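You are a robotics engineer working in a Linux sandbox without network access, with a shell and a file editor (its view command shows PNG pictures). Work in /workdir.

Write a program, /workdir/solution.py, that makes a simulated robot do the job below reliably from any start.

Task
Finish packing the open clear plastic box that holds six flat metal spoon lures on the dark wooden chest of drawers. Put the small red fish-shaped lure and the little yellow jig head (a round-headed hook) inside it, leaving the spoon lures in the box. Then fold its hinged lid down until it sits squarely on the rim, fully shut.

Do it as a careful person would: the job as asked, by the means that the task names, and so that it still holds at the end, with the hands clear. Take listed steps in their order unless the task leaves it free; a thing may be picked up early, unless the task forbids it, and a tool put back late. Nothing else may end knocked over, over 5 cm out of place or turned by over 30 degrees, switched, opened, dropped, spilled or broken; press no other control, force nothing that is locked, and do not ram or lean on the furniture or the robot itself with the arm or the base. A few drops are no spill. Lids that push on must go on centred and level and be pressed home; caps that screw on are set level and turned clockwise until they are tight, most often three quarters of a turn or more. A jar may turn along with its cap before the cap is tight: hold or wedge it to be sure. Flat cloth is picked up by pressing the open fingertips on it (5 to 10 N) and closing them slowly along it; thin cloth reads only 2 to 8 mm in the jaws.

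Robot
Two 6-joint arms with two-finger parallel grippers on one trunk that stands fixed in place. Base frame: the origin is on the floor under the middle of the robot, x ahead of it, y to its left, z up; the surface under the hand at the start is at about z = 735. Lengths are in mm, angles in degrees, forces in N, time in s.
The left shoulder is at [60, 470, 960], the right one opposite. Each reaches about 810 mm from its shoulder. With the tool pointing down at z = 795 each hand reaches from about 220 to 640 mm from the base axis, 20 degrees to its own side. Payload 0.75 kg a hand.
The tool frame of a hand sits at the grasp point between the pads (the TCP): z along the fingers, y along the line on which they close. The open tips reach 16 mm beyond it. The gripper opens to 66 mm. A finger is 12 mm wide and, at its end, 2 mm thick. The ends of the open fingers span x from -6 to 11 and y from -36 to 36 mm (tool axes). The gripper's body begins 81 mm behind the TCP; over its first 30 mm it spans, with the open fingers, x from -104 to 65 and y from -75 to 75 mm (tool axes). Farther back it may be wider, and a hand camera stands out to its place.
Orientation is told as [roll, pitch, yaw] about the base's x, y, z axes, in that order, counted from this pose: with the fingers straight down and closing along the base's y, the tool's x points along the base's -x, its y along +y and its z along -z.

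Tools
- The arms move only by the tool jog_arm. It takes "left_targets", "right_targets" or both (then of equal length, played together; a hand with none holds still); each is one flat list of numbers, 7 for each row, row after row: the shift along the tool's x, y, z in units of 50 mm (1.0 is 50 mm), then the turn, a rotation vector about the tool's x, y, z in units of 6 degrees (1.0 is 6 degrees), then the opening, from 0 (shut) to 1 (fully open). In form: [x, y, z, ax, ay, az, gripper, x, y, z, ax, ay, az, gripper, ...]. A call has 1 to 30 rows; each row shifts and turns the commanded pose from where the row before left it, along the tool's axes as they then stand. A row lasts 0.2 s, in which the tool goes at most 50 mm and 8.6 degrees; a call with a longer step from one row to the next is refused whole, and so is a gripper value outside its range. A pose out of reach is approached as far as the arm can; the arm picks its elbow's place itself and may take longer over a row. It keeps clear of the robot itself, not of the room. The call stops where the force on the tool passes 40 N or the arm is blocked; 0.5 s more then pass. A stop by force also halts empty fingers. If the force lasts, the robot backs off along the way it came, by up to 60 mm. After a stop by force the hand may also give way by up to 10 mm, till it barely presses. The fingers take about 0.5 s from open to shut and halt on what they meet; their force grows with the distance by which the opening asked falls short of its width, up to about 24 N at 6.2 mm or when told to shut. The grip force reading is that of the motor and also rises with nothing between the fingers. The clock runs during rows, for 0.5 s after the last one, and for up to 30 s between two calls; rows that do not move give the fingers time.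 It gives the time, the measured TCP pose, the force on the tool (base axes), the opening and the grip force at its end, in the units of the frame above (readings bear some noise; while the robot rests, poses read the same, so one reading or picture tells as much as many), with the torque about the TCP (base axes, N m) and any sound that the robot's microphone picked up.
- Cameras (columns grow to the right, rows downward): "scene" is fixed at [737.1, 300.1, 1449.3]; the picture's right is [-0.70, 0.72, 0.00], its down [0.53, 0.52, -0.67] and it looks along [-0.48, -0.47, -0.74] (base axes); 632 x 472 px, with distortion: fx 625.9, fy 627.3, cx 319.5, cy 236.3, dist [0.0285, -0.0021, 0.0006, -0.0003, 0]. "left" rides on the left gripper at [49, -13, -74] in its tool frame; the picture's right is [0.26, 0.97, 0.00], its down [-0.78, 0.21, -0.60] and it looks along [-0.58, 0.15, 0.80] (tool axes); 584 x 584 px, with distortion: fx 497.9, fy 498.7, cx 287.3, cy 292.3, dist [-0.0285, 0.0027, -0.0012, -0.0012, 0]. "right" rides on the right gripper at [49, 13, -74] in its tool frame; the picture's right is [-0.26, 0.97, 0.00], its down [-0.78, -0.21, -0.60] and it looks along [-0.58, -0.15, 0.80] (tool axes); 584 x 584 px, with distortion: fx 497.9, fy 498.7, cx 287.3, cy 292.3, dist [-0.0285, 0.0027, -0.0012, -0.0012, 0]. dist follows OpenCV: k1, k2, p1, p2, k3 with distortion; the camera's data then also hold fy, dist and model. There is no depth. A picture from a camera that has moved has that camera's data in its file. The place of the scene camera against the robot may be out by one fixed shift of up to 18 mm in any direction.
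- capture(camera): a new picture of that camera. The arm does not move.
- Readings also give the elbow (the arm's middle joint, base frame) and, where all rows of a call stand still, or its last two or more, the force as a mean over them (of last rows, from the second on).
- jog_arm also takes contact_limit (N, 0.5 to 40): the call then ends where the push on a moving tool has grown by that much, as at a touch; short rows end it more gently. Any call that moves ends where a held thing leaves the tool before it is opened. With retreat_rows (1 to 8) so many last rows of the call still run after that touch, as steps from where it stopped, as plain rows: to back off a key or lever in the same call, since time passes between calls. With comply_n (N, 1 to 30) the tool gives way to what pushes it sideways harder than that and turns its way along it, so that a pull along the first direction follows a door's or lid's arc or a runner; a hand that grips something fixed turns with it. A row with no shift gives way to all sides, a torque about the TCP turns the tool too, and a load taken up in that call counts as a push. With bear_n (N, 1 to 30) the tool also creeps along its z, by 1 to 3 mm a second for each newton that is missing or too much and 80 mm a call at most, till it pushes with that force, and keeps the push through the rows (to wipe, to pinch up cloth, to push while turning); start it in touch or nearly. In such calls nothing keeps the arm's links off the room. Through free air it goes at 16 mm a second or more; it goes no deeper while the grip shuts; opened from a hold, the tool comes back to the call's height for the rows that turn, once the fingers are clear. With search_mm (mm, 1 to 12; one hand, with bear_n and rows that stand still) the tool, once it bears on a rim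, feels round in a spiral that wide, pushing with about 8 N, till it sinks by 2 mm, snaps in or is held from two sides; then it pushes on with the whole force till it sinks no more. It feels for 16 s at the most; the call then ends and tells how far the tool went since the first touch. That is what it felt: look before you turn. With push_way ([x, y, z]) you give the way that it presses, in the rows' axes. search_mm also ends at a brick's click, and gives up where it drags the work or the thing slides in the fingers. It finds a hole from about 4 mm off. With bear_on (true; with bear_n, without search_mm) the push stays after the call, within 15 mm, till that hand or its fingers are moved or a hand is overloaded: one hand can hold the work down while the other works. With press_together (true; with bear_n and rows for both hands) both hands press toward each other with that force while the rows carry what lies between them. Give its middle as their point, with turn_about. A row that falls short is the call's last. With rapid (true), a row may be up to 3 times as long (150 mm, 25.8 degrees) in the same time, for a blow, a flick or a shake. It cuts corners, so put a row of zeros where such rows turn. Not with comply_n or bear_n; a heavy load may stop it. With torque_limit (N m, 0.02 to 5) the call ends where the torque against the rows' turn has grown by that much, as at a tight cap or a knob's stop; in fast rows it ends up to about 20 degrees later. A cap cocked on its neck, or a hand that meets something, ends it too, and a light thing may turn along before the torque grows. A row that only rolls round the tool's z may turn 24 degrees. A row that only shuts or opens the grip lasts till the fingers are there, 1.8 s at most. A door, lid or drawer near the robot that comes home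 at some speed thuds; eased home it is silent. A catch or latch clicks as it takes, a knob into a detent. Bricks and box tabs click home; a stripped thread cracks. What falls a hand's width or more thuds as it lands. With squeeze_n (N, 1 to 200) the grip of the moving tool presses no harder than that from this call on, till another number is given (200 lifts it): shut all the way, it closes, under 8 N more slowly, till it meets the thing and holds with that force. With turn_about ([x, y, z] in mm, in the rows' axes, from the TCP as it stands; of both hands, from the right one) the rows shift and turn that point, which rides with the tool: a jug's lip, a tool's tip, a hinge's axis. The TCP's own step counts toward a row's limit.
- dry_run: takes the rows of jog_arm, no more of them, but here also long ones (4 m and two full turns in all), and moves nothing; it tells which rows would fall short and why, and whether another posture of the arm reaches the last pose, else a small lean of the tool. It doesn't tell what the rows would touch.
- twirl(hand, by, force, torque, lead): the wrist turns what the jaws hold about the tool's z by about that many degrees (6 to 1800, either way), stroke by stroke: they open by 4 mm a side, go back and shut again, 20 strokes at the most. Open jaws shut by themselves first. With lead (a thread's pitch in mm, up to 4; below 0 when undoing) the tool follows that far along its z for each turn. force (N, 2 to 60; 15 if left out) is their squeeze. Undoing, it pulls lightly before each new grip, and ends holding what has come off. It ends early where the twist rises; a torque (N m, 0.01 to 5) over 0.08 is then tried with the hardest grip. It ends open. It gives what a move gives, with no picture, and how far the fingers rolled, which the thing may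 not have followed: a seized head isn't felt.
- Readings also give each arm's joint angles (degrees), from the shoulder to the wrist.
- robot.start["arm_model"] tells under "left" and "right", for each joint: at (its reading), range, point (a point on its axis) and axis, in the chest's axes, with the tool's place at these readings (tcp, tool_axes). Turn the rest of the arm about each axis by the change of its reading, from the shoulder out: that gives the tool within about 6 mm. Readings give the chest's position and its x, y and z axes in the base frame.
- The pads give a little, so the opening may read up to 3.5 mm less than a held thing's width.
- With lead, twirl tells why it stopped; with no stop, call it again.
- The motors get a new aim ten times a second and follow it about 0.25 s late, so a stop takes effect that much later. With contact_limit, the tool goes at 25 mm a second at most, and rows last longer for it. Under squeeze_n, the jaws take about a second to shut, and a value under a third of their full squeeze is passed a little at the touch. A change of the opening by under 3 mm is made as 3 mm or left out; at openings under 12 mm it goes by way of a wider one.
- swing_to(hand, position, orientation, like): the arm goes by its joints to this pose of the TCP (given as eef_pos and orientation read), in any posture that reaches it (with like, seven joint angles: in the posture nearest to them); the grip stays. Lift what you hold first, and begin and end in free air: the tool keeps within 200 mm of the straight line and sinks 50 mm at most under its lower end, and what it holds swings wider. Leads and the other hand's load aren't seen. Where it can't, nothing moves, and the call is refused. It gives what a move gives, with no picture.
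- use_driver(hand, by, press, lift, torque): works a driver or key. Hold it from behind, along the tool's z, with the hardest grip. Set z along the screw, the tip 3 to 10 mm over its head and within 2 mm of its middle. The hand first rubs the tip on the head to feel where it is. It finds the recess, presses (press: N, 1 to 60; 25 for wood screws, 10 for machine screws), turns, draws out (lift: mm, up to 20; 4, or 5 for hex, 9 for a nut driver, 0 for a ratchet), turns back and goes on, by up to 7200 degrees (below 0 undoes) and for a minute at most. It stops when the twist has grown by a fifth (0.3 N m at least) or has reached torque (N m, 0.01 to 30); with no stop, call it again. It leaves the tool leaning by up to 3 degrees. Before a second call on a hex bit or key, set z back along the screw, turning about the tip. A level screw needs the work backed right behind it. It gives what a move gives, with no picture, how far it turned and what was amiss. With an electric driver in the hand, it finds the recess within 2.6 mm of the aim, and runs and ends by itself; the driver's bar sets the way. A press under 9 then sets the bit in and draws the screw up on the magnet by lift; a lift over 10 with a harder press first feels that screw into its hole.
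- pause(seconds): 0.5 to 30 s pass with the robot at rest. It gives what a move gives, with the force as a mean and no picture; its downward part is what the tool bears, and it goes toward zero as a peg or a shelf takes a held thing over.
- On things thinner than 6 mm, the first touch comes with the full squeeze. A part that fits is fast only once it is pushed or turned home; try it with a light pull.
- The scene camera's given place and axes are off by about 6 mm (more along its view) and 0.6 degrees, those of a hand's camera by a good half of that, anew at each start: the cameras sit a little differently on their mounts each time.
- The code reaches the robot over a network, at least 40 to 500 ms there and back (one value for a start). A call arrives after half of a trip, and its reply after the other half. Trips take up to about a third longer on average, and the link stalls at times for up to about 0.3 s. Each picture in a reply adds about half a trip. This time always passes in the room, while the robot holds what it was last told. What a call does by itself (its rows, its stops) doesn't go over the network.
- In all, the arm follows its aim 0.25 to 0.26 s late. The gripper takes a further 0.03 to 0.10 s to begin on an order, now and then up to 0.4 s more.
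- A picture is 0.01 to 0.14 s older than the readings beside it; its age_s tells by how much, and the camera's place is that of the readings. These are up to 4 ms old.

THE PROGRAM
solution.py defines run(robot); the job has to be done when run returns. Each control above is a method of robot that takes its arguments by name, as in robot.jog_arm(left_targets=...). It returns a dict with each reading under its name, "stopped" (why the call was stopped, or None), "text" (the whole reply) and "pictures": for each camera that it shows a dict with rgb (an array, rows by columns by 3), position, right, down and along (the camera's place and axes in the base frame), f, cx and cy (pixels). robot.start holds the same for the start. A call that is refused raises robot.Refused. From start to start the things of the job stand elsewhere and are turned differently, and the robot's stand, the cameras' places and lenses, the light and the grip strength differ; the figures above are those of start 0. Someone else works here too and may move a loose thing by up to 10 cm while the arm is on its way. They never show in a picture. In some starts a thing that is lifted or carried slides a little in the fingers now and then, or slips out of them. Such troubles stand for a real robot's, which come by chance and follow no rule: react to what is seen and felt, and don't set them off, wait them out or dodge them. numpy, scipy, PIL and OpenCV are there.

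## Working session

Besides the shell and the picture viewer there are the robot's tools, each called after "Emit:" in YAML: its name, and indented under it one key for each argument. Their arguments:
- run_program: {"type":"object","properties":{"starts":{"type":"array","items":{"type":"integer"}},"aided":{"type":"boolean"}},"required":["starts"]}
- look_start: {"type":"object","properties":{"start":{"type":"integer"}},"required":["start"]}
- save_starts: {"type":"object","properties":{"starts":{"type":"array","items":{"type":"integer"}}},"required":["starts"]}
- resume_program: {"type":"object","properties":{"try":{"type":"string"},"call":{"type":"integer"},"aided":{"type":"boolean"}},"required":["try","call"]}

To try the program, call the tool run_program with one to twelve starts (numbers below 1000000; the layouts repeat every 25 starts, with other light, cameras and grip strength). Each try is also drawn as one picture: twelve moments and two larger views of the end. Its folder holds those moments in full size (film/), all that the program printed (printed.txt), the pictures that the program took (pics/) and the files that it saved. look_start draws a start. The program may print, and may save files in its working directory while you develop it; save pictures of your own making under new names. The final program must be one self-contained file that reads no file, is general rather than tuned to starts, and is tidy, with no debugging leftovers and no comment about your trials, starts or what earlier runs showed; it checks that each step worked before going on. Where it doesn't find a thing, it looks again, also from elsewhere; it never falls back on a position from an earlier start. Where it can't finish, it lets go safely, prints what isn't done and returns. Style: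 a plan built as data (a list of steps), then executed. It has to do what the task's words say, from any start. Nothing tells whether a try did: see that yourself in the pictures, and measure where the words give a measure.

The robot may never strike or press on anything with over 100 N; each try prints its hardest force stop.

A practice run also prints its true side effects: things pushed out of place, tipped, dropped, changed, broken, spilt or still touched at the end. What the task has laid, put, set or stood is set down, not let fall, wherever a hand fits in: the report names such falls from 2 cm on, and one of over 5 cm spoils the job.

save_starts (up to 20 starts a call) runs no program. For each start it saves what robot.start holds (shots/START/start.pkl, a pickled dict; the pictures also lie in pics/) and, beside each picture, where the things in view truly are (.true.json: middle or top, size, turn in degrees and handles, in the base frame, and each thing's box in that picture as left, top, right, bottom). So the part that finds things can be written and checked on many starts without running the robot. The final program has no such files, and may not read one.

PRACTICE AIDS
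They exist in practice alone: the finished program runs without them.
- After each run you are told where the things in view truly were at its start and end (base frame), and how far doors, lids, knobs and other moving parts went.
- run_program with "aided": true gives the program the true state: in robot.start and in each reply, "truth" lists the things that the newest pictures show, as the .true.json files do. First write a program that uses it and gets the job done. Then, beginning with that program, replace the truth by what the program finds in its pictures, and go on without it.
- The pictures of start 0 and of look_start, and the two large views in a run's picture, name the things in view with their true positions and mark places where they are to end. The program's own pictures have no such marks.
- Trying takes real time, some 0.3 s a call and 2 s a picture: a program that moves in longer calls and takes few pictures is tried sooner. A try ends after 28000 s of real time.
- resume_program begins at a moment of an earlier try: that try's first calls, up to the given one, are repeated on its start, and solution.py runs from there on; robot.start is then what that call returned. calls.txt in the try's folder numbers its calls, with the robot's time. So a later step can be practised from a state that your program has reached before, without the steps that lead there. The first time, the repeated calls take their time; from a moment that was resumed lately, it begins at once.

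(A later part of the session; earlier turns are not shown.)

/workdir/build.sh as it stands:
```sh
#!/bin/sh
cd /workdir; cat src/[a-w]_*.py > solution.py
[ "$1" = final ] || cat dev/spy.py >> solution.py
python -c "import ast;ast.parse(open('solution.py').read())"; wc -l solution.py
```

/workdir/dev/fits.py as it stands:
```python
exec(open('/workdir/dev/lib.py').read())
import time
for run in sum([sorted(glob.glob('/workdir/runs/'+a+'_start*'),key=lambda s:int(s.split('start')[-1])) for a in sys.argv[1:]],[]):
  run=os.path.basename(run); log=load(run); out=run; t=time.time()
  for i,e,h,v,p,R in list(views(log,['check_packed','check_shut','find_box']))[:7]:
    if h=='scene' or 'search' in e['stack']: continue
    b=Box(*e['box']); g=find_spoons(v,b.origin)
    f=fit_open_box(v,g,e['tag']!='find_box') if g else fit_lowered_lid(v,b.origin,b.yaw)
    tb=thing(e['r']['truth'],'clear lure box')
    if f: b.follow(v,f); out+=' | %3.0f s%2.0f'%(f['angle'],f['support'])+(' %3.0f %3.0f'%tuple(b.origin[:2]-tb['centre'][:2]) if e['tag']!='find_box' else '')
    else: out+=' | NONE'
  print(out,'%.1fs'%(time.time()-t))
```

```bash
cd /workdir && cat dev/spy.py dev/lib.py dev/ev.py dev/v1.py dev/v2.py; ls runs | tr '\n' ' '; du -sh runs
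```

```text
import pickle, sys, time
class Spy:
    def __init__(s,robot): s._r=robot; s.log=[dict(kind='start',r=robot.start,tag='')]; s.start=robot.start; s.Refused=robot.Refused
    def __getattr__(s,n):
        def f(**k):
            r=getattr(s._r,n)(**k); fr=sys._getframe(1); names=[]; job=None; loc={}
            while fr:
                me=fr.f_locals.get('self')
                if isinstance(me,Job):
                    job=me; names.append(fr.f_code.co_name)
                    for key in ('lure','sight','off','plan'):
                        if key in fr.f_locals and key not in loc: loc[key]=fr.f_locals[key].name if key=='lure' else fr.f_locals[key]
                if isinstance(me,Arm) and fr.f_code.co_name=='travel': loc['want']=fr.f_locals.get('here'); loc['ways']=fr.f_locals.get('ways'); loc['learn']=fr.f_locals.get('learn')
                fr=fr.f_back
            r2={a:b for a,b in r.items() if a!='arm_model'}
            s.log.append(dict(kind=n,args=k,r=r2,tag=names[-1] if names else '',stack=names[::-1],loc=loc,cpu=time.process_time(),box=job and job.box and (job.box.origin.copy(),job.box.yaw,job.box.angle),
                arms={h:dict(cmd=a.command.copy(),q=a.angles.copy(),width=a.width,mount=a.mount,twist=a.twist,rise=a.rise,learned=dict(a.learned)) for h,a in job.arms.items()} if job else {})); return r
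        return f
_run=run
def run(robot):
    robot=Spy(robot)
    try: _run(robot)
    finally: pickle.dump(robot.log,open('log.pkl','wb'))
import pickle,json,sys,glob,os
for f in sorted(glob.glob('/workdir/src/[a-w]_*.py')): exec(compile(open(f).read(),f,'exec'))
np.set_printoptions(precision=2,suppress=True,linewidth=200)
def start(s): return pickle.load(open(f'/workdir/shots/{s}/start.pkl','rb'))
def truth(s):
    T={}
    for c in ('scene','left','right'):
        for t in json.load(open(f'/workdir/shots/{s}/pics/000_{c}.true.json'))['things']:
            if 'centre' in t: T[t['name']]=t
    return T
def bgr(v): return np.clip(v.rgb[:,:,::-1],0,255).astype(np.uint8).copy()
def sheet(ims,sz=290,out='/workdir/view/a.jpg',W=1750):
    ims=[cv2.resize(i,(sz,int(sz*i.shape[0]/i.shape[1])),interpolation=cv2.INTER_AREA if sz<i.shape[1] else cv2.INTER_CUBIC) for i in ims]
    h=max(i.shape[0] for i in ims); ims=[np.pad(i,((0,h-i.shape[0]),(0,0),(0,0))) for i in ims]
    n=min(len(ims),max(1,W//sz))
    while len(ims)%n: ims.append(np.zeros_like(ims[0]))
    cv2.imwrite(out,np.vstack([np.hstack(ims[i:i+n]) for i in range(0,len(ims),n)]),[1,90])
def dots(im,uv,col=(0,255,0),r=1):
    for p in np.reshape(uv,(-1,2)):
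        if np.abs(p).max()<5000: cv2.circle(im,(int(round(p[0]*16)),int(round(p[1]*16))),int(r*16),col,-1,cv2.LINE_AA,4)
def label(im,t,y=22): cv2.putText(im,str(t),(5,y),0,0.8,(0,255,255),2)
def shots(run): return [e for e in pickle.load(open(f'/workdir/runs/{run}/log.pkl','rb')) if e['kind']=='shot']
def tr(e,name):
    L=e['truth']['things'] if isinstance(e['truth'],dict) else e['truth']
    L=[t for t in L if t['name']==name and 'centre' in t]
    return L[0] if L else None
RUNS=['005_start%d'%i for i in (1,2,6,8,10,17)]
def nominal_mount(st,h):
    v=View(st['pictures'][h]); R=Rotation.from_euler('xyz',st[h+'_orientation'],degrees=True).as_matrix()@DOWN
    return (v.place-st[h+'_eef_pos'])@R,R.T@v.axes
def mounts(run):
    log=pickle.load(open(f'/workdir/runs/{run}/log.pkl','rb')); st=log[0]['r']; M={}
    for h in('left','right'):
        S=[(View(e['pic']),e['open']*66) for e in log if e['kind']=='shot' and e['tag']=='fingers' and e['hand']==h and e['open'] in(1,.5)]
        M[h]=fit_mount(S,*nominal_mount(st,h))
    return M
def hand_view(e,M):
    v=View(e['pic']); m=M[e['hand']]; mask_fingers(v,m,e['open']*66)
    return v.moved(e['p']+e['R']@m[0],e['R']@m[1])
def load(run): return pickle.load(open(f'/workdir/runs/{run}/log.pkl','rb'))
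def thing(truth,name):
    if truth is None: return None
    L=truth['things'] if isinstance(truth,dict) else truth
    L=[t for t in L if t['name']==name and 'centre' in t]
    return L[0] if L else None
def views(log,tags=None,raw=False):
    C={h:Chain(log[0]['r'],h) for h in('left','right')}
    for i,e in enumerate(log):
        if e['kind']!='capture' or (tags and e['tag'] not in tags): continue
        h=e['args']['camera']; v=View(e['r']['pictures'][h])
        if h=='scene': yield i,e,h,v,None,None; continue
        a=e['arms'][h]; p,R,_=C[h].forward(a['q'])
        if not raw: p,R=p+a['rise']*UP,a['twist']@R
        mask_fingers(v,a['mount'],a['width'])
        yield i,e,h,v.moved(p+R@a['mount'][0],R@a['mount'][1]),p,R
exec(open('/workdir/dev/lib.py').read())
for run in sorted(glob.glob('/workdir/runs/'+sys.argv[1]+'_start*'),key=lambda s:int(s.split('start')[-1])):
    run=os.path.basename(run); log=load(run); out=run
    b0=thing(log[0]['r'].get('truth'),'clear lure box')
    last={}; box=None; ev=[]
    for i,e in enumerate(log):
        T=e['r'].get('truth'); b=thing(T,'clear lure box')
        if b:
            if box and np.linalg.norm(np.subtract(b['centre'],box['centre']))>1.5: ev.append(f"box@{i}:{e['tag'] if i else ''}{np.subtract(b['centre'],box['centre'])[:2]}")
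            box=b; b0=b0 or b
        for n in ('red crankbait','yellow jig head'):
            t=thing(T,n)
            if t:
                p=last.get(n); st=e.get('stack',[])
                if p and e['kind']=='jog_arm' and st==['put'] and 'want' not in e['loc']: ev.append(f"{n[0]}fall {p['centre'][2]-t['centre'][2]:.0f} t{p['tilt']}")
                last[n]=t
        if e['r'].get('stopped'): ev.append(f"STOP@{i}")
        if e['r'].get('heard') and 'click' not in str(e['r']['heard']): ev.append(f"{e['r']['heard']}@{i}")
    if box:
        B=Box([*box['centre'][:2],735],box['yaw']+90,0)
        for n,t in last.items(): out+=f" | {n[0]} {B.local(t['centre']).round().astype(int)} y{wrap(t['yaw']-B.yaw):.0f} t{t['tilt']}"
    F=max([e['r'][h+'_force'][2] for e in log if e.get('tag')=='press_lid' and e['kind']=='jog_arm' for h in('left','right')],default=0)
    shut=[e['box'][2] for e in log if e.get('tag')=='clear_hands'][:1]
    print(out,'F%.0f'%F,'lid',np.round(shut,1) if shut and shut[0] is not None else shut,'; '.join(ev))
exec(open('/workdir/dev/lib.py').read())
log=load(sys.argv[1])
C={h:Chain(log[0]['r'],h) for h in('left','right')}
a,b=int(sys.argv[2]),int(sys.argv[3])
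for i,e in enumerate(log):
    if not(a<=i<b) or i==0: continue
    r=e['r']; 
    h='left' if ('left_targets' in e['args'] or e['args'].get('hand')=='left' or e['args'].get('camera')=='left') else 'right'
    s=f"{i} {r.get('clock',0):.0f} {e['kind'][:4]} {h[0]} {'/'.join(e['stack'][-2:])}"
    if e['kind']=='jog_arm':
        q=np.array(r[h+'_joint angles'])[C[h].joints]
        s+=f" n={len(e['args'][h+'_targets'])//7}"
        w=e['loc'].get('want')
        if w is not None:
            s+=f" dq={q-w} dp={(C[h].forward(q)[0]-C[h].forward(w)[0]).round(1)}"
        s+=f" w={r[h+'_width']} F={r[h+'_force']}"
    if 'off' in e['loc']: s+=f" off={e['loc']['off'].round(1)}"
    print(s)
exec(open('/workdir/dev/lib.py').read())
log=load(sys.argv[1]); ids=[int(x) for x in sys.argv[2].split(',')]
ims=[]
for i,e,h,v,p,R in views(log):
    if i not in ids: continue
    im=bgr(v); lure=JIG if e['loc'].get('lure')=='jig head' else CRANKBAIT
    if p is not None:
        w=e['arms'][h]['width']
        for a,b in finger_edges(w)[0]: dots(im,v.project(p+np.linspace(a,b,12)@R.T),(255,0,255))
        dots(im,v.project(p+R@PAD),(255,255,0),2)
        S=find_lure(v,lure,TABLE+lure.radius+2,6)
        for s in S[:1]:
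            t=thing(e['r'].get('truth'),'yellow jig head' if lure is JIG else 'red crankbait')
            print(i,'place',s['place'],'yaw %.0f miss %.2f plain %.2f'%(s['yaw'],s['miss'],s['plain']),'tool',(s['place']-p)@R,'tcp',p,'z axis',R[:,2],'true',t and t['centre'])
            dots(im,v.project(s['place']),(0,255,0),2)
    label(im,i); ims.append(im)
sheet(ims,int(sys.argv[3]) if len(sys.argv)>3 else 584)
003_start0 004_start9 005_start1 005_start10 005_start17 005_start2 005_start6 005_start8 006_start0 006_start3 006_start4 007_start0 007_start3 008_start0 009_start0 009_start1 009_start2 009_start3 010_start1 011_start1 012_start1 013_start1 013_start14 013_start16 013_start4 013_start5 013_start6 013_start8 013_start9 014_start10 014_start11 014_start12 014_start13 014_start15 014_start17 014_start7 1.5G	runs
```

```bash
cd /workdir && sed -i "s/if h=='scene' or 'search' in e\['stack'\]: continue/if h=='scene' or 'search' in e['stack'] or e['box'] is None: continue/; s/\[:7\]/[:9]/" dev/fits.py && python dev/fits.py 013 014; df -h /workdir | tail -1
```

```text
013_start1 | 101 s64 | 101 s84 | 101 s90  -1   3 | 101 s84   0   3 |   0 s89  -3   0 1.4s
013_start4 | 102 s75 | 100 s88 | 102 s70  -5  -4 | 102 s74  -5  -4 |   2 s91  -7  -3 1.4s
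013_start5 | 101 s66 |  99 s60 | 101 s75  -6   1 | 101 s73  -7  -1 |   1 s89  -8  -1 1.3s
013_start6 | 102 s68 | 100 s70 | 102 s66  -3  -6 | 102 s71  -2  -7 |   1 s91  -7  -5 1.3s
013_start8 | 101 s75 |  99 s63 | 101 s84   1  -7 | 101 s81   2  -7 |  -0 s90  -1 -11 1.3s
013_start9 | 101 s84 | 100 s49 | 101 s86  -8  -4 | 101 s89  -7  -4 |   1 s86 -11  -5 1.3s
013_start14 | 102 s89 | 101 s85 | 101 s90  -7  -0 | 101 s89  -6  -1 |   1 s90 -10   0 |   1 s89 -11  -1 |   2 s91 -12  -3 2.0s
013_start16 | 101 s67 | 101 s68 | 101 s66  -3   0 | 101 s69  -2  -1 |   0 s90  -6  -1 1.3s
014_start7 | 102 s84 |  99 s65 | 102 s69  -4  -3 | 102 s92  -5  -3 |   1 s87  -7  -2 1.2s
014_start10 | 102 s66 | 101 s63 | 101 s88  -3  -6 | 101 s90  -2  -6 |   1 s89  -4  -4 1.3s
014_start11 | 102 s67 | 101 s63 | 102 s72  -9   1 | 102 s69 -10   1 |   1 s89 -14   0 1.4s
014_start12 | 101 s68 |  99 s62 | 101 s65   1  -7 | 101 s70   0  -7 |   0 s93  -1  -8 1.3s
014_start13 | 101 s57 |  99 s71 | 101 s68   4  -5 | 101 s72   1  -4 |   1 s80   0  -6 1.3s
014_start15 | 101 s66 | 100 s87 | 101 s77  -5  -4 | 101 s72  -3  -2 | 102 s70  -3  -1 | 102 s71  -3  -2 | 102 s68  -4  -3 | 102 s69  -5  -3 2.0s
014_start17 | 102 s68 | 101 s61 | 102 s76  -8   0 | 102 s86  -9   1 |   1 s90 -10   2 1.3s
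/dev/vda        252G  3.0G   79G   4% /
```

```bash
cd /workdir && ./build.sh
```

```text
1333 solution.py
```

Emit:
run_program:
  starts: [15,18,19,20,21,22,23,24]
  aided: true

```text
start 15: the program ran to its end; ended at 161 s after 80 calls; force stops 0; side effects: none; picture: runs/015_start15/film.png
truly, at the start (base frame, mm): red crankbait middle [454.0, 88.0, 744.0], turned -149.0 degrees; clear lure box top [485.0, -90.0, 738.0], turned -80.0 degrees; yellow jig head middle [411.0, -231.0, 744.0], turned -115.0 degrees; clear lure box lid middle [561.0, -77.0, 853.0], turned to 100.0 degrees (shut 0.0, open 110.0); line counter middle [480.0, -270.0, 754.0], turned 20.0 degrees; gold spoon lure middle [458.0, -136.0, 741.0], turned -80.0 degrees; gold spoon lure middle [492.0, -129.0, 741.0], turned -77.0 degrees; clear lure box middle [485.0, -90.0, 760.0], turned -80.0 degrees; fishing magazine middle [470.0, -305.0, 737.0], turned -3.0 degrees; silver spoon lure middle [443.0, -57.0, 741.0], turned -79.0 degrees; gold spoon lure middle [526.0, -123.0, 741.0], turned -81.0 degrees; silver spoon lure middle [478.0, -50.0, 741.0], turned -81.0 degrees; lip balm middle [523.0, -344.0, 747.0], turned -114.0 degrees; silver spoon lure middle [513.0, -44.0, 741.0], turned -83.0 degrees; split shot tin lid middle [610.0, 65.0, 761.0], turned 0.0 degrees; split shot tin middle [610.0, 65.0, 750.0], turned 0.0 degrees
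truly, at the end (base frame, mm): red crankbait middle [461.0, -52.0, 747.0], turned 96.0 degrees; yellow jig head middle [466.0, -109.0, 746.0], turned 106.0 degrees; clear lure box lid middle [484.0, -90.0, 787.0], turned to -0.0 degrees (shut 0.0, open 110.0); line counter middle [480.0, -270.0, 754.0], turned 20.0 degrees; fishing magazine middle [470.0, -305.0, 737.0], turned -3.0 degrees; yellow cap middle [451.0, -512.0, 774.0], turned -62.0 degrees; lip balm middle [523.0, -344.0, 747.0], turned -114.0 degrees; gold spoon lure middle [459.0, -135.0, 741.0], turned -80.0 degrees; gold spoon lure middle [492.0, -128.0, 741.0], turned -77.0 degrees; clear lure box middle [486.0, -89.0, 760.0], turned -80.0 degrees; gold spoon lure middle [527.0, -122.0, 741.0], turned -82.0 degrees; silver spoon lure middle [444.0, -56.0, 741.0], turned -79.0 degrees; silver spoon lure middle [480.0, -49.0, 741.0], turned -81.0 degrees
truly, parts that move: clear lure box lid turns from 0 (shut) to 110 (open) degrees: 100 at the start, 0 to 100 on the way, -0 at the end; camping lantern power button slides from 0 (shut) to 3 (open) mm: -0 at the start, -0 to -0 on the way, -0 at the end; top chest drawer slides from 0 (shut) to 285 (open) mm: 0 at the start, 0 to 0 on the way, 0 at the end; black spinning reel crank turns from 0 (shut) to 360 (open) degrees: 0.5 at the start, 0.5 to 0.5 on the way, 0.5 at the end
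Done: both lures are in the box and its lid is shut.

start 18: the program ran to its end; ended at 211 s after 102 calls; force stops 0; side effects: none; picture: runs/015_start18/film.png
truly, at the start (base frame, mm): red crankbait middle [454.0, 68.0, 744.0], turned -21.0 degrees; clear lure box top [435.0, -90.0, 738.0], turned -80.0 degrees; yellow jig head middle [360.0, -232.0, 744.0], turned 10.0 degrees; clear lure box lid middle [511.0, -77.0, 853.0], turned to 100.0 degrees (shut 0.0, open 110.0); silver spoon lure middle [393.0, -57.0, 741.0], turned -79.0 degrees; silver spoon lure middle [428.0, -50.0, 741.0], turned -81.0 degrees; clear lure box middle [435.0, -90.0, 760.0], turned -80.0 degrees; silver spoon lure middle [463.0, -44.0, 741.0], turned -83.0 degrees; line counter middle [430.0, -270.0, 754.0], turned 20.0 degrees; split shot tin lid middle [560.0, 65.0, 761.0], turned 0.0 degrees; gold spoon lure middle [408.0, -136.0, 741.0], turned -80.0 degrees; gold spoon lure middle [442.0, -129.0, 741.0], turned -77.0 degrees; fishing magazine middle [420.0, -305.0, 737.0], turned -3.0 degrees; split shot tin middle [560.0, 65.0, 750.0], turned 0.0 degrees; gold spoon lure middle [476.0, -123.0, 741.0], turned -81.0 degrees; camping lantern power button middle [611.0, 23.0, 791.0], slid to -0.0 (shut 0.0, open 3.0)
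truly, at the end (base frame, mm): red crankbait middle [418.0, -75.0, 747.0], turned -67.0 degrees; clear lure box top [435.0, -90.0, 738.0], turned -80.0 degrees; clear lure box lid middle [433.0, -90.0, 787.0], turned to -0.0 degrees (shut 0.0, open 110.0); line counter middle [430.0, -270.0, 754.0], turned 20.0 degrees; yellow cap middle [401.0, -512.0, 774.0], turned -62.0 degrees; fishing magazine middle [420.0, -304.0, 737.0], turned -3.0 degrees; lip balm middle [473.0, -344.0, 747.0], turned -115.0 degrees; gold spoon lure middle [408.0, -136.0, 741.0], turned -80.0 degrees; gold spoon lure middle [442.0, -129.0, 741.0], turned -77.0 degrees; clear lure box middle [435.0, -90.0, 760.0], turned -80.0 degrees; gold spoon lure middle [476.0, -123.0, 741.0], turned -81.0 degrees; silver spoon lure middle [393.0, -57.0, 741.0], turned -79.0 degrees; knots book middle [643.0, -480.0, 797.0], turned 84.0 degrees; red owl figurine middle [650.0, -350.0, 782.0], turned -55.0 degrees; silver spoon lure middle [429.0, -50.0, 741.0], turned -79.0 degrees; pond life book middle [639.0, -480.0, 776.0], turned 88.0 degrees
truly, parts that move: clear lure box lid turns from 0 (shut) to 110 (open) degrees: 100 at the start, -0 to 100 on the way, -0 at the end; camping lantern power button slides from 0 (shut) to 3 (open) mm: -0 at the start, -0 to -0 on the way, -0 at the end; top chest drawer slides from 0 (shut) to 285 (open) mm: 0 at the start, 0 to 0 on the way, 0 at the end; black spinning reel crank turns from 0 (shut) to 360 (open) degrees: 0.5 at the start, 0.5 to 0.5 on the way, 0.5 at the end
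Trying to put the jig head into the box: the jig head is not where it was.
Trying to shut the lid: the lid has not come down.
Done: both lures are in the box and its lid is shut.

start 19: the program ran to its end; ended at 296 s after 140 calls; force stops 0; side effects: none; picture: runs/015_start19/film.png
truly, at the start (base frame, mm): red crankbait middle [467.0, 52.0, 744.0], turned 131.0 degrees; clear lure box top [435.0, -90.0, 738.0], turned -80.0 degrees; yellow jig head middle [362.0, -324.0, 744.0], turned 16.0 degrees; clear lure box lid middle [511.0, -77.0, 853.0], turned to 100.0 degrees (shut 0.0, open 110.0); silver spoon lure middle [393.0, -57.0, 741.0], turned -79.0 degrees; silver spoon lure middle [428.0, -50.0, 741.0], turned -81.0 degrees; clear lure box middle [435.0, -90.0, 760.0], turned -80.0 degrees; silver spoon lure middle [463.0, -44.0, 741.0], turned -83.0 degrees; gold spoon lure middle [408.0, -136.0, 741.0], turned -80.0 degrees; split shot tin lid middle [560.0, 65.0, 761.0], turned 0.0 degrees; gold spoon lure middle [442.0, -129.0, 741.0], turned -77.0 degrees; gold spoon lure middle [476.0, -123.0, 741.0], turned -81.0 degrees; camping lantern power button middle [611.0, 23.0, 791.0], slid to -0.0 (shut 0.0, open 3.0); split shot tin middle [560.0, 65.0, 750.0], turned 0.0 degrees; line counter middle [430.0, -270.0, 754.0], turned 20.0 degrees; fishing magazine middle [420.0, -305.0, 737.0], turned -3.0 degrees
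truly, at the end (base frame, mm): red crankbait middle [412.0, -57.0, 749.0], turned 107.0 degrees; clear lure box lid middle [433.0, -90.0, 787.0], turned to -0.0 degrees (shut 0.0, open 110.0); line counter middle [430.0, -271.0, 754.0], turned 20.0 degrees; fishing magazine middle [420.0, -306.0, 737.0], turned -2.0 degrees; yellow cap middle [401.0, -512.0, 774.0], turned -62.0 degrees; lip balm middle [474.0, -345.0, 747.0], turned -114.0 degrees; gold spoon lure middle [408.0, -135.0, 741.0], turned -80.0 degrees; clear lure box middle [435.0, -90.0, 760.0], turned -80.0 degrees; silver spoon lure middle [394.0, -57.0, 741.0], turned -79.0 degrees; silver spoon lure middle [428.0, -50.0, 741.0], turned -81.0 degrees; red owl figurine middle [650.0, -350.0, 782.0], turned -55.0 degrees; knots book middle [643.0, -480.0, 797.0], turned 84.0 degrees; pond life book middle [639.0, -480.0, 776.0], turned 88.0 degrees; silver spoon lure middle [463.0, -44.0, 741.0], turned -83.0 degrees
truly, parts that move: clear lure box lid turns from 0 (shut) to 110 (open) degrees: 100 at the start, -0 to 100 on the way, -0 at the end; camping lantern power button slides from 0 (shut) to 3 (open) mm: -0 at the start, -0 to -0 on the way, -0 at the end; black spinning reel crank turns from 0 (shut) to 360 (open) degrees: 0.5 at the start, 0.5 to 0.5 on the way, 0.5 at the end; top chest drawer slides from 0 (shut) to 285 (open) mm: 0 at the start, 0 to 0 on the way, 0 at the end
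Trying to put the red lure into the box: the left hand cannot reach where it has to go.
Trying to put the red lure into the box: the left hand cannot reach where it has to go.
Trying to put the red lure into the box: the left hand cannot reach where it has to go.
Trying to put the red lure into the box: the left hand cannot reach where it has to go.
The jig head was set down in the box and shows nowhere outside it.
Done: both lures are in the box and its lid is shut.

start 20: the program ran to its end; ended at 213 s after 108 calls; force stops 0; side effects: none; picture: runs/015_start20/film.png
truly, at the start (base frame, mm): red crankbait middle [402.0, 70.0, 744.0], turned -138.0 degrees; clear lure box top [435.0, -90.0, 738.0], turned -80.0 degrees; yellow jig head middle [363.0, -237.0, 744.0], turned 16.0 degrees; clear lure box lid middle [511.0, -77.0, 853.0], turned to 100.0 degrees (shut 0.0, open 110.0); silver spoon lure middle [393.0, -57.0, 741.0], turned -79.0 degrees; silver spoon lure middle [428.0, -50.0, 741.0], turned -81.0 degrees; clear lure box middle [435.0, -90.0, 760.0], turned -80.0 degrees; silver spoon lure middle [463.0, -44.0, 741.0], turned -83.0 degrees; gold spoon lure middle [408.0, -136.0, 741.0], turned -80.0 degrees; gold spoon lure middle [442.0, -129.0, 741.0], turned -77.0 degrees; split shot tin lid middle [560.0, 65.0, 761.0], turned 0.0 degrees; gold spoon lure middle [476.0, -123.0, 741.0], turned -81.0 degrees; split shot tin middle [560.0, 65.0, 750.0], turned 0.0 degrees; line counter middle [430.0, -270.0, 754.0], turned 20.0 degrees; camping lantern power button middle [611.0, 23.0, 791.0], slid to -0.0 (shut 0.0, open 3.0); fishing magazine middle [420.0, -305.0, 737.0], turned -3.0 degrees
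truly, at the end (base frame, mm): red crankbait middle [414.0, -61.0, 749.0], turned -77.0 degrees; clear lure box lid middle [433.0, -90.0, 787.0], turned to -0.0 degrees (shut 0.0, open 110.0); line counter middle [431.0, -271.0, 754.0], turned 20.0 degrees; fishing magazine middle [421.0, -306.0, 737.0], turned -3.0 degrees; yellow cap middle [401.0, -512.0, 774.0], turned -62.0 degrees; lip balm middle [475.0, -345.0, 747.0], turned -114.0 degrees; gold spoon lure middle [408.0, -136.0, 741.0], turned -80.0 degrees; gold spoon lure middle [442.0, -129.0, 741.0], turned -77.0 degrees; clear lure box middle [435.0, -90.0, 760.0], turned -80.0 degrees; gold spoon lure middle [476.0, -123.0, 741.0], turned -81.0 degrees; silver spoon lure middle [428.0, -50.0, 741.0], turned -82.0 degrees; red owl figurine middle [650.0, -350.0, 782.0], turned -55.0 degrees; knots book middle [643.0, -480.0, 797.0], turned 84.0 degrees; pond life book middle [639.0, -480.0, 776.0], turned 88.0 degrees; silver spoon lure middle [463.0, -44.0, 741.0], turned -83.0 degrees
truly, parts that move: clear lure box lid turns from 0 (shut) to 110 (open) degrees: 100 at the start, -0 to 100 on the way, -0 at the end; camping lantern power button slides from 0 (shut) to 3 (open) mm: -0 at the start, -0 to -0 on the way, -0 at the end; top chest drawer slides from 0 (shut) to 285 (open) mm: 0 at the start, 0 to 0 on the way, 0 at the end; black spinning reel crank turns from 0 (shut) to 360 (open) degrees: 0.5 at the start, 0.5 to 0.5 on the way, 0.5 at the end
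The jig head was set down in the box and shows nowhere outside it.
Done: both lures are in the box and its lid is shut.

start 21: the program ran to its end; ended at 197 s after 89 calls; force stops 0; side effects: none; picture: runs/015_start21/film.png
truly, at the start (base frame, mm): red crankbait middle [467.0, 49.0, 744.0], turned 106.0 degrees; clear lure box top [435.0, -140.0, 738.0], turned -80.0 degrees; yellow jig head middle [353.0, -345.0, 744.0], turned 81.0 degrees; clear lure box lid middle [511.0, -127.0, 853.0], turned to 100.0 degrees (shut 0.0, open 110.0); silver spoon lure middle [393.0, -107.0, 741.0], turned -79.0 degrees; silver spoon lure middle [428.0, -100.0, 741.0], turned -81.0 degrees; clear lure box middle [435.0, -140.0, 760.0], turned -80.0 degrees; silver spoon lure middle [463.0, -94.0, 741.0], turned -83.0 degrees; gold spoon lure middle [408.0, -186.0, 741.0], turned -80.0 degrees; gold spoon lure middle [442.0, -179.0, 741.0], turned -77.0 degrees; split shot tin lid middle [560.0, 15.0, 761.0], turned 0.0 degrees; gold spoon lure middle [476.0, -173.0, 741.0], turned -81.0 degrees; split shot tin middle [560.0, 15.0, 750.0], turned 0.0 degrees; camping lantern power button middle [611.0, -27.0, 791.0], slid to -0.0 (shut 0.0, open 3.0); line counter middle [430.0, -320.0, 754.0], turned 20.0 degrees; camping lantern middle [650.0, -5.0, 836.0], turned -60.0 degrees
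truly, at the end (base frame, mm): red crankbait middle [445.0, -105.0, 747.0], turned 83.0 degrees; clear lure box lid middle [434.0, -139.0, 787.0], turned to -0.0 degrees (shut 0.0, open 110.0); line counter middle [430.0, -320.0, 754.0], turned 20.0 degrees; fishing magazine middle [420.0, -355.0, 737.0], turned -3.0 degrees; lip balm middle [474.0, -394.0, 747.0], turned -114.0 degrees; gold spoon lure middle [409.0, -184.0, 741.0], turned -80.0 degrees; yellow cap middle [401.0, -562.0, 774.0], turned -62.0 degrees; gold spoon lure middle [443.0, -178.0, 741.0], turned -77.0 degrees; clear lure box middle [436.0, -139.0, 760.0], turned -80.0 degrees; gold spoon lure middle [477.0, -172.0, 741.0], turned -82.0 degrees; silver spoon lure middle [395.0, -106.0, 741.0], turned -79.0 degrees; silver spoon lure middle [425.0, -99.0, 741.0], turned -86.0 degrees; silver spoon lure middle [465.0, -93.0, 741.0], turned -83.0 degrees; red owl figurine middle [650.0, -400.0, 782.0], turned -55.0 degrees; knots book middle [643.0, -530.0, 797.0], turned 84.0 degrees; boar skull middle [669.0, -247.0, 822.0], turned -62.0 degrees
truly, parts that move: clear lure box lid turns from 0 (shut) to 110 (open) degrees: 100 at the start, -0 to 100 on the way, -0 at the end; camping lantern power button slides from 0 (shut) to 3 (open) mm: -0 at the start, -0 to -0 on the way, -0 at the end; top chest drawer slides from 0 (shut) to 285 (open) mm: 0 at the start, 0 to 0 on the way, 0 at the end; middle chest drawer slides from 0 (shut) to 285 (open) mm: -0 at the start, -0 to -0 on the way, -0 at the end; black spinning reel crank turns from 0 (shut) to 360 (open) degrees: 0.5 at the start, 0.5 to 0.5 on the way, 0.5 at the end
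Done: both lures are in the box and its lid is shut.

start 22: the program ran to its end; ended at 173 s after 94 calls; force stops 0; side effects: none; picture: runs/015_start22/film.png
truly, at the start (base frame, mm): red crankbait middle [508.0, 68.0, 744.0], turned -33.0 degrees; clear lure box top [485.0, -90.0, 738.0], turned -80.0 degrees; yellow jig head middle [410.0, -274.0, 744.0], turned -155.0 degrees; clear lure box lid middle [561.0, -77.0, 853.0], turned to 100.0 degrees (shut 0.0, open 110.0); silver spoon lure middle [443.0, -57.0, 741.0], turned -79.0 degrees; silver spoon lure middle [478.0, -50.0, 741.0], turned -81.0 degrees; clear lure box middle [485.0, -90.0, 760.0], turned -80.0 degrees; silver spoon lure middle [513.0, -44.0, 741.0], turned -83.0 degrees; gold spoon lure middle [458.0, -136.0, 741.0], turned -80.0 degrees; gold spoon lure middle [492.0, -129.0, 741.0], turned -77.0 degrees; split shot tin lid middle [610.0, 65.0, 761.0], turned 0.0 degrees; gold spoon lure middle [526.0, -123.0, 741.0], turned -81.0 degrees; split shot tin middle [610.0, 65.0, 750.0], turned 0.0 degrees; camping lantern power button middle [661.0, 23.0, 791.0], slid to -0.0 (shut 0.0, open 3.0); camping lantern middle [700.0, 45.0, 836.0], turned -60.0 degrees; line counter middle [480.0, -270.0, 754.0], turned 20.0 degrees
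truly, at the end (base frame, mm): red crankbait middle [467.0, -69.0, 750.0], turned -154.0 degrees; clear lure box top [486.0, -89.0, 738.0], turned -80.0 degrees; clear lure box lid middle [484.0, -90.0, 787.0], turned to -0.0 degrees (shut 0.0, open 110.0); line counter middle [481.0, -271.0, 754.0], turned 20.0 degrees; fishing magazine middle [471.0, -307.0, 737.0], turned -3.0 degrees; yellow cap middle [451.0, -512.0, 774.0], turned -62.0 degrees; lip balm middle [525.0, -345.0, 747.0], turned -114.0 degrees; gold spoon lure middle [459.0, -135.0, 741.0], turned -80.0 degrees; gold spoon lure middle [492.0, -129.0, 741.0], turned -77.0 degrees; clear lure box middle [486.0, -89.0, 760.0], turned -80.0 degrees; gold spoon lure middle [526.0, -123.0, 741.0], turned -82.0 degrees; silver spoon lure middle [441.0, -57.0, 741.0], turned -83.0 degrees; silver spoon lure middle [478.0, -49.0, 741.0], turned -81.0 degrees
truly, parts that move: clear lure box lid turns from 0 (shut) to 110 (open) degrees: 100 at the start, -0 to 100 on the way, -0 at the end; camping lantern power button slides from 0 (shut) to 3 (open) mm: -0 at the start, -0 to -0 on the way, -0 at the end; black spinning reel crank turns from 0 (shut) to 360 (open) degrees: 0.5 at the start, 0.5 to 0.5 on the way, 0.5 at the end; top chest drawer slides from 0 (shut) to 285 (open) mm: 0 at the start, 0 to 0 on the way, 0 at the end
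Done: both lures are in the box and its lid is shut.

start 23: the program ran to its end; ended at 142 s after 84 calls; force stops 0; side effects: none; picture: runs/015_start23/film.png
truly, at the start (base frame, mm): red crankbait middle [408.0, 109.0, 744.0], turned 139.0 degrees; clear lure box top [435.0, -90.0, 738.0], turned -80.0 degrees; yellow jig head middle [360.0, -271.0, 744.0], turned 37.0 degrees; clear lure box lid middle [511.0, -77.0, 853.0], turned to 100.0 degrees (shut 0.0, open 110.0); silver spoon lure middle [393.0, -57.0, 741.0], turned -79.0 degrees; silver spoon lure middle [428.0, -50.0, 741.0], turned -81.0 degrees; split shot tin lid middle [560.0, 65.0, 761.0], turned 0.0 degrees; silver spoon lure middle [463.0, -44.0, 741.0], turned -83.0 degrees; clear lure box middle [435.0, -90.0, 760.0], turned -80.0 degrees; gold spoon lure middle [408.0, -136.0, 741.0], turned -80.0 degrees; split shot tin middle [560.0, 65.0, 750.0], turned 0.0 degrees; line counter middle [430.0, -270.0, 754.0], turned 20.0 degrees; gold spoon lure middle [442.0, -129.0, 741.0], turned -77.0 degrees; camping lantern power button middle [611.0, 23.0, 791.0], slid to -0.0 (shut 0.0, open 3.0); gold spoon lure middle [476.0, -123.0, 741.0], turned -81.0 degrees; fishing magazine middle [420.0, -305.0, 737.0], turned -3.0 degrees
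truly, at the end (base frame, mm): red crankbait middle [426.0, -86.0, 747.0], turned 2.0 degrees; clear lure box top [435.0, -90.0, 738.0], turned -80.0 degrees; yellow jig head middle [402.0, -34.0, 743.0], turned 99.0 degrees; clear lure box lid middle [433.0, -90.0, 787.0], turned to -0.0 degrees (shut 0.0, open 110.0); line counter middle [430.0, -270.0, 754.0], turned 20.0 degrees; fishing magazine middle [420.0, -305.0, 737.0], turned -3.0 degrees; yellow cap middle [401.0, -512.0, 774.0], turned -62.0 degrees; lip balm middle [473.0, -344.0, 747.0], turned -114.0 degrees; gold spoon lure middle [408.0, -136.0, 741.0], turned -80.0 degrees; gold spoon lure middle [442.0, -129.0, 741.0], turned -77.0 degrees; clear lure box middle [435.0, -90.0, 760.0], turned -80.0 degrees; gold spoon lure middle [476.0, -123.0, 741.0], turned -81.0 degrees; silver spoon lure middle [393.0, -57.0, 741.0], turned -79.0 degrees; red owl figurine middle [650.0, -350.0, 782.0], turned -55.0 degrees; knots book middle [643.0, -480.0, 797.0], turned 84.0 degrees; silver spoon lure middle [428.0, -50.0, 741.0], turned -81.0 degrees
truly, parts that move: clear lure box lid turns from 0 (shut) to 110 (open) degrees: 100 at the start, -0 to 100 on the way, -0 at the end; camping lantern power button slides from 0 (shut) to 3 (open) mm: -0 at the start, -0 to -0 on the way, -0 at the end; top chest drawer slides from 0 (shut) to 285 (open) mm: 0 at the start, 0 to 0 on the way, 0 at the end; black spinning reel crank turns from 0 (shut) to 360 (open) degrees: 0.5 at the start, 0.5 to 0.5 on the way, 0.5 at the end
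Done: both lures are in the box and its lid is shut.

start 24: the program ran to its end; ended at 183 s after 106 calls; force stops 0; side effects: none; picture: runs/015_start24/film.png
truly, at the start (base frame, mm): red crankbait middle [374.0, 72.0, 744.0], turned 25.0 degrees; clear lure box top [385.0, -90.0, 738.0], turned -80.0 degrees; yellow jig head middle [305.0, -280.0, 744.0], turned -146.0 degrees; clear lure box lid middle [461.0, -77.0, 853.0], turned to 100.0 degrees (shut 0.0, open 110.0); silver spoon lure middle [343.0, -57.0, 741.0], turned -79.0 degrees; silver spoon lure middle [378.0, -50.0, 741.0], turned -81.0 degrees; clear lure box middle [385.0, -90.0, 760.0], turned -80.0 degrees; line counter middle [380.0, -270.0, 754.0], turned 20.0 degrees; silver spoon lure middle [413.0, -44.0, 741.0], turned -83.0 degrees; lip balm middle [423.0, -344.0, 747.0], turned -114.0 degrees; fishing magazine middle [370.0, -305.0, 737.0], turned -3.0 degrees; gold spoon lure middle [358.0, -136.0, 741.0], turned -80.0 degrees; gold spoon lure middle [392.0, -129.0, 741.0], turned -77.0 degrees; split shot tin lid middle [510.0, 65.0, 761.0], turned 0.0 degrees; gold spoon lure middle [426.0, -123.0, 741.0], turned -81.0 degrees; camping lantern power button middle [561.0, 23.0, 791.0], slid to -0.0 (shut 0.0, open 3.0)
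truly, at the end (base frame, mm): red crankbait middle [360.0, -56.0, 747.0], turned -81.0 degrees; yellow jig head middle [361.0, -114.0, 743.0], turned 115.0 degrees; clear lure box lid middle [384.0, -90.0, 787.0], turned to -0.0 degrees (shut 0.0, open 110.0); line counter middle [380.0, -270.0, 754.0], turned 20.0 degrees; fishing magazine middle [370.0, -305.0, 737.0], turned -3.0 degrees; yellow cap middle [351.0, -512.0, 774.0], turned -62.0 degrees; lip balm middle [424.0, -344.0, 747.0], turned -114.0 degrees; gold spoon lure middle [358.0, -135.0, 741.0], turned -80.0 degrees; clear lure box middle [386.0, -89.0, 760.0], turned -80.0 degrees; red owl figurine middle [600.0, -350.0, 782.0], turned -55.0 degrees; knots book middle [593.0, -480.0, 797.0], turned 84.0 degrees; pond life book middle [589.0, -480.0, 776.0], turned 88.0 degrees; silver spoon lure middle [343.0, -56.0, 741.0], turned -78.0 degrees; wild game book middle [585.0, -480.0, 749.0], turned 92.0 degrees; boar skull middle [619.0, -197.0, 822.0], turned -62.0 degrees; silver spoon lure middle [379.0, -49.0, 741.0], turned -80.0 degrees
truly, parts that move: clear lure box lid turns from 0 (shut) to 110 (open) degrees: 100 at the start, -0 to 100 on the way, -0 at the end; camping lantern power button slides from 0 (shut) to 3 (open) mm: -0 at the start, -0 to -0 on the way, -0 at the end; top chest drawer slides from 0 (shut) to 285 (open) mm: 0 at the start, 0 to 0 on the way, 0 at the end; black spinning reel crank turns from 0 (shut) to 360 (open) degrees: 0.5 at the start, 0.5 to 0.5 on the way, 0.5 at the end
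The jig head was set down in the box and shows nowhere outside it.
Done: both lures are in the box and its lid is shut.
```

```bash
cd /workdir && python dev/ev.py 015; python dev/spoons.py 015; python dev/v1.py 015_start19 18 90
```

```text
015_start15 | r [-18  41  12] y86 t0 | y [-23 -16  11] y96 t15 F14 lid [1.5] rfall 13 t29; yfall 0 t2; rfall 0 t0; yfall 8 t2
015_start18 | r [-14  18  12] y-77 t0 | y [-35 -15   8] y125 t2 F15 lid [0.5] rfall 11 t18; yfall 0 t2; rfall 0 t0; yfall 9 t4
015_start19 | r [-17  36  14] y97 t22 | y [-26 -20   8] y95 t2 F11 lid [0.1] rfall 3 t10; yfall 0 t2; rfall 0 t23; yfall 12 t2
015_start20 | r [-16  32  14] y-87 t26 | y [18  0  8] y88 t2 F10 lid [1.1] rfall 14 t25; yfall 0 t2; rfall 0 t27; yfall 13 t17
015_start21 | r [15 32 12] y73 t0 | y [-37   2   8] y-165 t2 F16 lid [0.9] rfall 10 t22; yfall 0 t2; rfall 0 t0; yfall 13 t3
015_start22 | r [-15  23  15] y-164 t71 | y [-28  -7   8] y100 t2 F12 lid [1.1] rfall 20 t39; yfall 0 t2; rfall 0 t71; yfall 9 t2
015_start23 | r [-8  6 12] y-8 t0 | y [-23  61   8] y89 t2 F11 lid [0.7] rfall 15 t29; yfall 0 t2; rfall 0 t0; yfall 14 t3
015_start24 | r [-20  37  12] y-91 t0 | y [-29 -20   8] y105 t2 F16 lid [0.5] rfall 4 t3; yfall 0 t2; rfall 0 t0; yfall 12 t3
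015_start15 
015_start18 
015_start19 
015_start20 
015_start21 s0@47put/red [-4.  1.] -4
015_start22 s-1@46put/red [-3. -0.] -4
015_start23 
015_start24 
18 31 jog_ r move/park n=11 dq=[ 0.04  0.37 -0.11 -0.51 -0.21  0.19] dp=[ 2.1 -0.7 -1.2] w=66.0 F=[12.3, 7.3, 4.7]
19 35 jog_ l view_box/move n=15 dq=[ 0.05 -0.49  1.03 -0.18 -0.29  0.18] dp=[-0.8  2.1 -0.8] w=66.0 F=[-12.8, 27.1, -8.2]
20 0 capt l find_box/view_box
21 0 capt r spots/scene
22 38 jog_ l search/move n=7 dq=[ 0.16 -0.04  0.56  0.02 -0.29 -0.12] dp=[-1.9  0.5 -2.5] w=66.0 F=[10.0, -19.4, 1.9]
23 0 capt l pick/search
24 41 jog_ l search/move n=7 dq=[ 0.12  0.44 -0.28  0.    0.1   0.14] dp=[-0.8 -0.9 -2.9] w=66.0 F=[-18.9, 22.4, -3.8]
25 0 capt l pick/search
26 50 jog_ l pick/move n=30 dq=[ 0.49 -3.54 -0.66 -1.24  5.81 -7.06] dp=[-8.2  1.  29.9] w=35.0 F=[13.8, -13.9, -4.8]
27 52 jog_ l pick/move n=6 dq=[-0.01  0.16 -0.36  0.26  0.21 -0.36] dp=[ 0.6 -1.1  0.3] w=35.0 F=[-12.5, 10.7, 2.8]
28 0 capt l pick/track
29 54 jog_ l back_off/withdraw n=4 dq=[ 0.    0.26 -0.19 -0.18 -0.05  0.03] dp=[ 0.7 -0.2 -1.4] w=35.0 F=[-0.5, 0.5, -8.4]
30 61 jog_ l search/move n=30 dq=[-0.68 -0.84  2.5   0.65 -3.02  8.1 ] dp=[ 4.2  1.6 -4.8] w=66.0 F=[-16.4, 21.1, -2.3]
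31 62 jog_ l search/move n=3 dq=[ 0.02  0.36 -0.2  -0.15  0.38  0.4 ] dp=[-0.3  0.9 -2.4] w=66.0 F=[-15.2, 21.3, -4.0]
32 0 capt l pick/search
33 71 jog_ l pick/move n=30 dq=[ 0.62 -3.7  -0.76 -1.61  6.08 -6.61] dp=[-8.6  0.6 31.6] w=35.0 F=[14.5, -13.9, -4.9]
34 73 jog_ l pick/move n=6 dq=[-0.08 -0.1   0.24 -0.31 -0.52  0.19] dp=[1.4 0.9 0.3] w=35.0 F=[-10.4, 9.4, 3.7]
35 0 capt l pick/track
36 75 jog_ l back_off/withdraw n=4 dq=[ 0.    0.22 -0.2  -0.11  0.3  -0.14] dp=[-0.2  0.2 -1.4] w=35.0 F=[-2.6, 1.5, -9.9]
37 82 jog_ l search/move n=30 dq=[-1.39 -1.96  5.08  1.55 -6.09 14.89] dp=[ 8.   3.2 -7.2] w=66.0 F=[-16.6, 21.0, -2.9]
38 84 jog_ l search/move n=4 dq=[-0.19  0.04 -0.12  0.15  0.01 -0.11] dp=[1.3 0.5 0.2] w=66.0 F=[-17.1, 24.0, -3.2]
39 0 capt l pick/search
40 93 jog_ l pick/move n=30 dq=[ 0.55 -2.27 -3.43 -1.42  7.18 -6.85] dp=[-2.3 -5.8 32.1] w=35.0 F=[15.8, -13.8, -4.6]
41 95 jog_ l pick/move n=6 dq=[-0.15 -0.37  0.37 -0.02  0.08 -0.25] dp=[-0.2  2.1  1.3] w=35.0 F=[1.0, -2.5, 4.5]
42 0 capt l pick/track
43 96 jog_ l back_off/withdraw n=2 dq=[-0.1  -0.14  0.17  0.15 -0.32 -0.49] dp=[0.8 0.4 0.8] w=35.0 F=[-0.1, -1.1, -7.5]
44 103 jog_ l search/move n=30 dq=[-0.57 -0.91  2.93  0.45 -3.59  7.81] dp=[ 4.1  1.2 -6.3] w=66.0 F=[-16.5, 21.7, -3.4]
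45 105 jog_ l search/move n=3 dq=[-0.07  0.09  0.33 -0.05 -0.39 -0.09] dp=[ 0.6  0.6 -2.6] w=66.0 F=[-13.2, 17.3, -1.8]
46 0 capt l pick/search
47 114 jog_ l pick/move n=30 dq=[ 0.69 -3.65 -0.9  -1.29  5.97 -6.95] dp=[-8.8 -1.1 32.1] w=35.0 F=[13.7, -15.0, -4.9]
48 116 jog_ l pick/move n=6 dq=[-0.01  0.15 -0.4   0.21  0.47 -0.35] dp=[ 0.1 -0.8  0.2] w=35.0 F=[-11.2, 9.8, 3.1]
49 0 capt l pick/track
50 118 jog_ l back_off/withdraw n=4 dq=[ 0.    0.15 -0.19 -0.3   0.36  0.24] dp=[-0.   0.6 -0.9] w=35.0 F=[-0.1, 0.9, -8.9]
51 124 jog_ l search/move n=30 dq=[-0.68 -0.65  2.17  0.85 -2.78  7.99] dp=[ 3.9  1.1 -4.9] w=66.0 F=[-17.1, 21.9, -2.4]
52 126 jog_ l search/move n=3 dq=[ 0.02  0.25 -0.23  0.15  0.22  0.39] dp=[-0.6 -0.3 -1.2] w=66.0 F=[-16.9, 23.2, -3.4]
53 0 capt l pick/search
54 135 jog_ l pick/move n=30 dq=[ 1.09 -3.84 -5.96 -2.66 10.7  -9.2 ] dp=[-4.  -7.3 62.1] w=35.0 F=[18.7, -16.7, -1.5]
55 137 jog_ l pick/move n=9 dq=[-0.01 -0.14 -0.26 -0.26 -0.2  -0.1 ] dp=[ 2.4 -1.   2.9] w=35.0 F=[3.4, -4.8, 4.8]
56 0 capt l pick/track
57 140 jog_ l pick n=6 dq=[ 0.13  0.06  0.09 -0.44  0.12  0.23] dp=[-1.2  0.7 -1.4] w=35.0 F=[-12.6, 14.2, 4.7]
58 0 capt l pick/track
59 142 jog_ l pick n=6 dq=[ 0.03  0.16 -0.16  0.01  0.17  0.26] dp=[-0.4 -0.2 -0.9] w=35.0 F=[-14.4, 14.1, 4.9]
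60 144 jog_ l pick n=5 dq=[-0.07 -0.15  0.03  0.1   0.01  0.17] dp=[0.6 0.1 1.4] w=35.0 F=[-16.3, 15.9, 7.5]
61 0 capt l pick/track
62 146 jog_ l pick n=4 w=17.2 F=[-12.5, 13.7, 4.3] off=[-0.2 -0.5  3.2]
63 148 jog_ l pick n=7 dq=[ 0.15  0.18 -0.13 -0.21 -0.15  0.36] dp=[-0.3 -1.1 -1.1] w=17.2 F=[17.3, -15.1, -8.8] off=[-0.2 -0.5  3.2]
64 150 jog_ l pick/withdraw n=6 dq=[-0.2   0.2   0.09  0.    0.15 -0.37] dp=[ 0.3  2.4 -2.7] w=17.2 F=[-2.6, 0.2, -7.9] off=[-0.2 -0.5  3.2]
65 154 jog_ l put/move n=15 dq=[-0.05 -0.15  0.16  0.29 -0.27 -0.05] dp=[ 0.1 -0.7  1. ] w=17.2 F=[4.5, -6.5, 5.6]
66 0 capt l put/confirm_box
67 156 jog_ l put n=4 dq=[ 0.    0.19 -0.19 -0.26  0.14  0.1 ] dp=[ 0.6  0.6 -1.2] w=17.2 F=[0.1, -0.5, 4.1]
68 158 jog_ l put n=7 dq=[ 0.   -0.08 -0.24 -0.1   0.23  0.31] dp=[ 0.6 -0.4  2. ] w=17.2 F=[3.9, -5.7, 4.5]
69 160 jog_ l put n=2 dq=[ 0.1   0.   -0.04  0.    0.03  0.31] dp=[-0.9 -0.7  0.2] w=17.2 F=[4.6, -6.2, 3.6]
70 161 jog_ l put n=5 dq=[ 0.   -0.03  0.1  -0.07  0.11  0.05] dp=[-0.3  0.7 -0.4] w=17.2 F=[-0.7, 2.0, 4.4]
71 164 jog_ l put n=4 w=25.1 F=[8.6, -14.4, -0.6]
72 166 jog_ l put/withdraw n=7 dq=[ 0.    0.46 -0.14  0.14  0.02 -0.15] dp=[-0.7  0.2 -4.3] w=25.1 F=[2.6, -2.9, -6.5]
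73 173 jog_ l move/park n=30 dq=[ 29.24  31.33 -15.77  -0.57 -14.58  29.76] dp=[ -13.5 -216.3 -105. ] w=25.1 F=[-7.4, 13.3, -2.5]
74 176 jog_ l move/park n=10 dq=[ 0.14 -0.67 -0.07  0.13 -0.28  0.06] dp=[-0.  -1.2  3.5] w=25.1 F=[10.3, -7.0, 2.8]
75 178 jog_ r view_box/move n=11 dq=[ 0.05 -0.04 -0.12 -0.1   0.02  0.03] dp=[0.2 0.3 0.9] w=66.0 F=[-11.7, -15.4, -5.2]
76 0 capt r check_packed/view_box
77 0 capt r spots/scene
78 183 jog_ r search/move n=11 dq=[ 0.14 -0.78  0.45 -0.12 -0.07  0.25] dp=[-1.6 -0.6  1.8] w=66.0 F=[11.3, 9.0, -1.7]
79 0 capt r pick/search
80 185 jog_ r pick/move n=6 dq=[-0.23  0.16 -0.18 -0.16  0.44  0.  ] dp=[ 0.2 -1.8 -0.2] w=28.0 F=[-11.5, -4.3, 4.7]
81 0 capt r pick/track
82 188 jog_ r pick n=5 dq=[-0.01  0.36 -0.38  0.    0.03  0.01] dp=[ 1.6  0.7 -0.9] w=28.0 F=[4.1, 0.4, 7.2]
83 0 capt r pick/track
84 190 jog_ r pick n=5 dq=[ 0.    0.2  -0.07  0.15  0.08  0.08] dp=[-0.5  0.1 -0.9] w=28.0 F=[3.0, 0.7, 5.9]
85 191 jog_ r pick n=3 dq=[ 0.   -0.29  0.    0.14  0.36  0.  ] dp=[-0.3  0.1  1.7] w=27.8 F=[1.3, -0.4, 13.1]
86 0 capt r pick/track
87 193 jog_ r pick n=2 dq=[ 0.    0.3   0.2  -0.2   0.11 -0.12] dp=[-2.5 -1.7 -2.2] w=28.0 F=[11.9, 4.7, -10.0] off=[ 0.1 -0.8  3.5]
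88 194 jog_ r pick n=2 dq=[ 0.    0.2   0.1  -0.14  0.    0.08] dp=[-1.2 -0.9 -1.4] w=28.0 F=[10.2, 4.6, -9.0] off=[ 0.1 -0.8  3.5]
89 195 jog_ r pick n=2 dq=[ 0.    0.1  -0.1   0.16  0.2  -0.1 ] dp=[-0.4  0.1 -0.3] w=28.0 F=[0.1, -0.1, -10.6] off=[ 0.1 -0.8  3.5]
```

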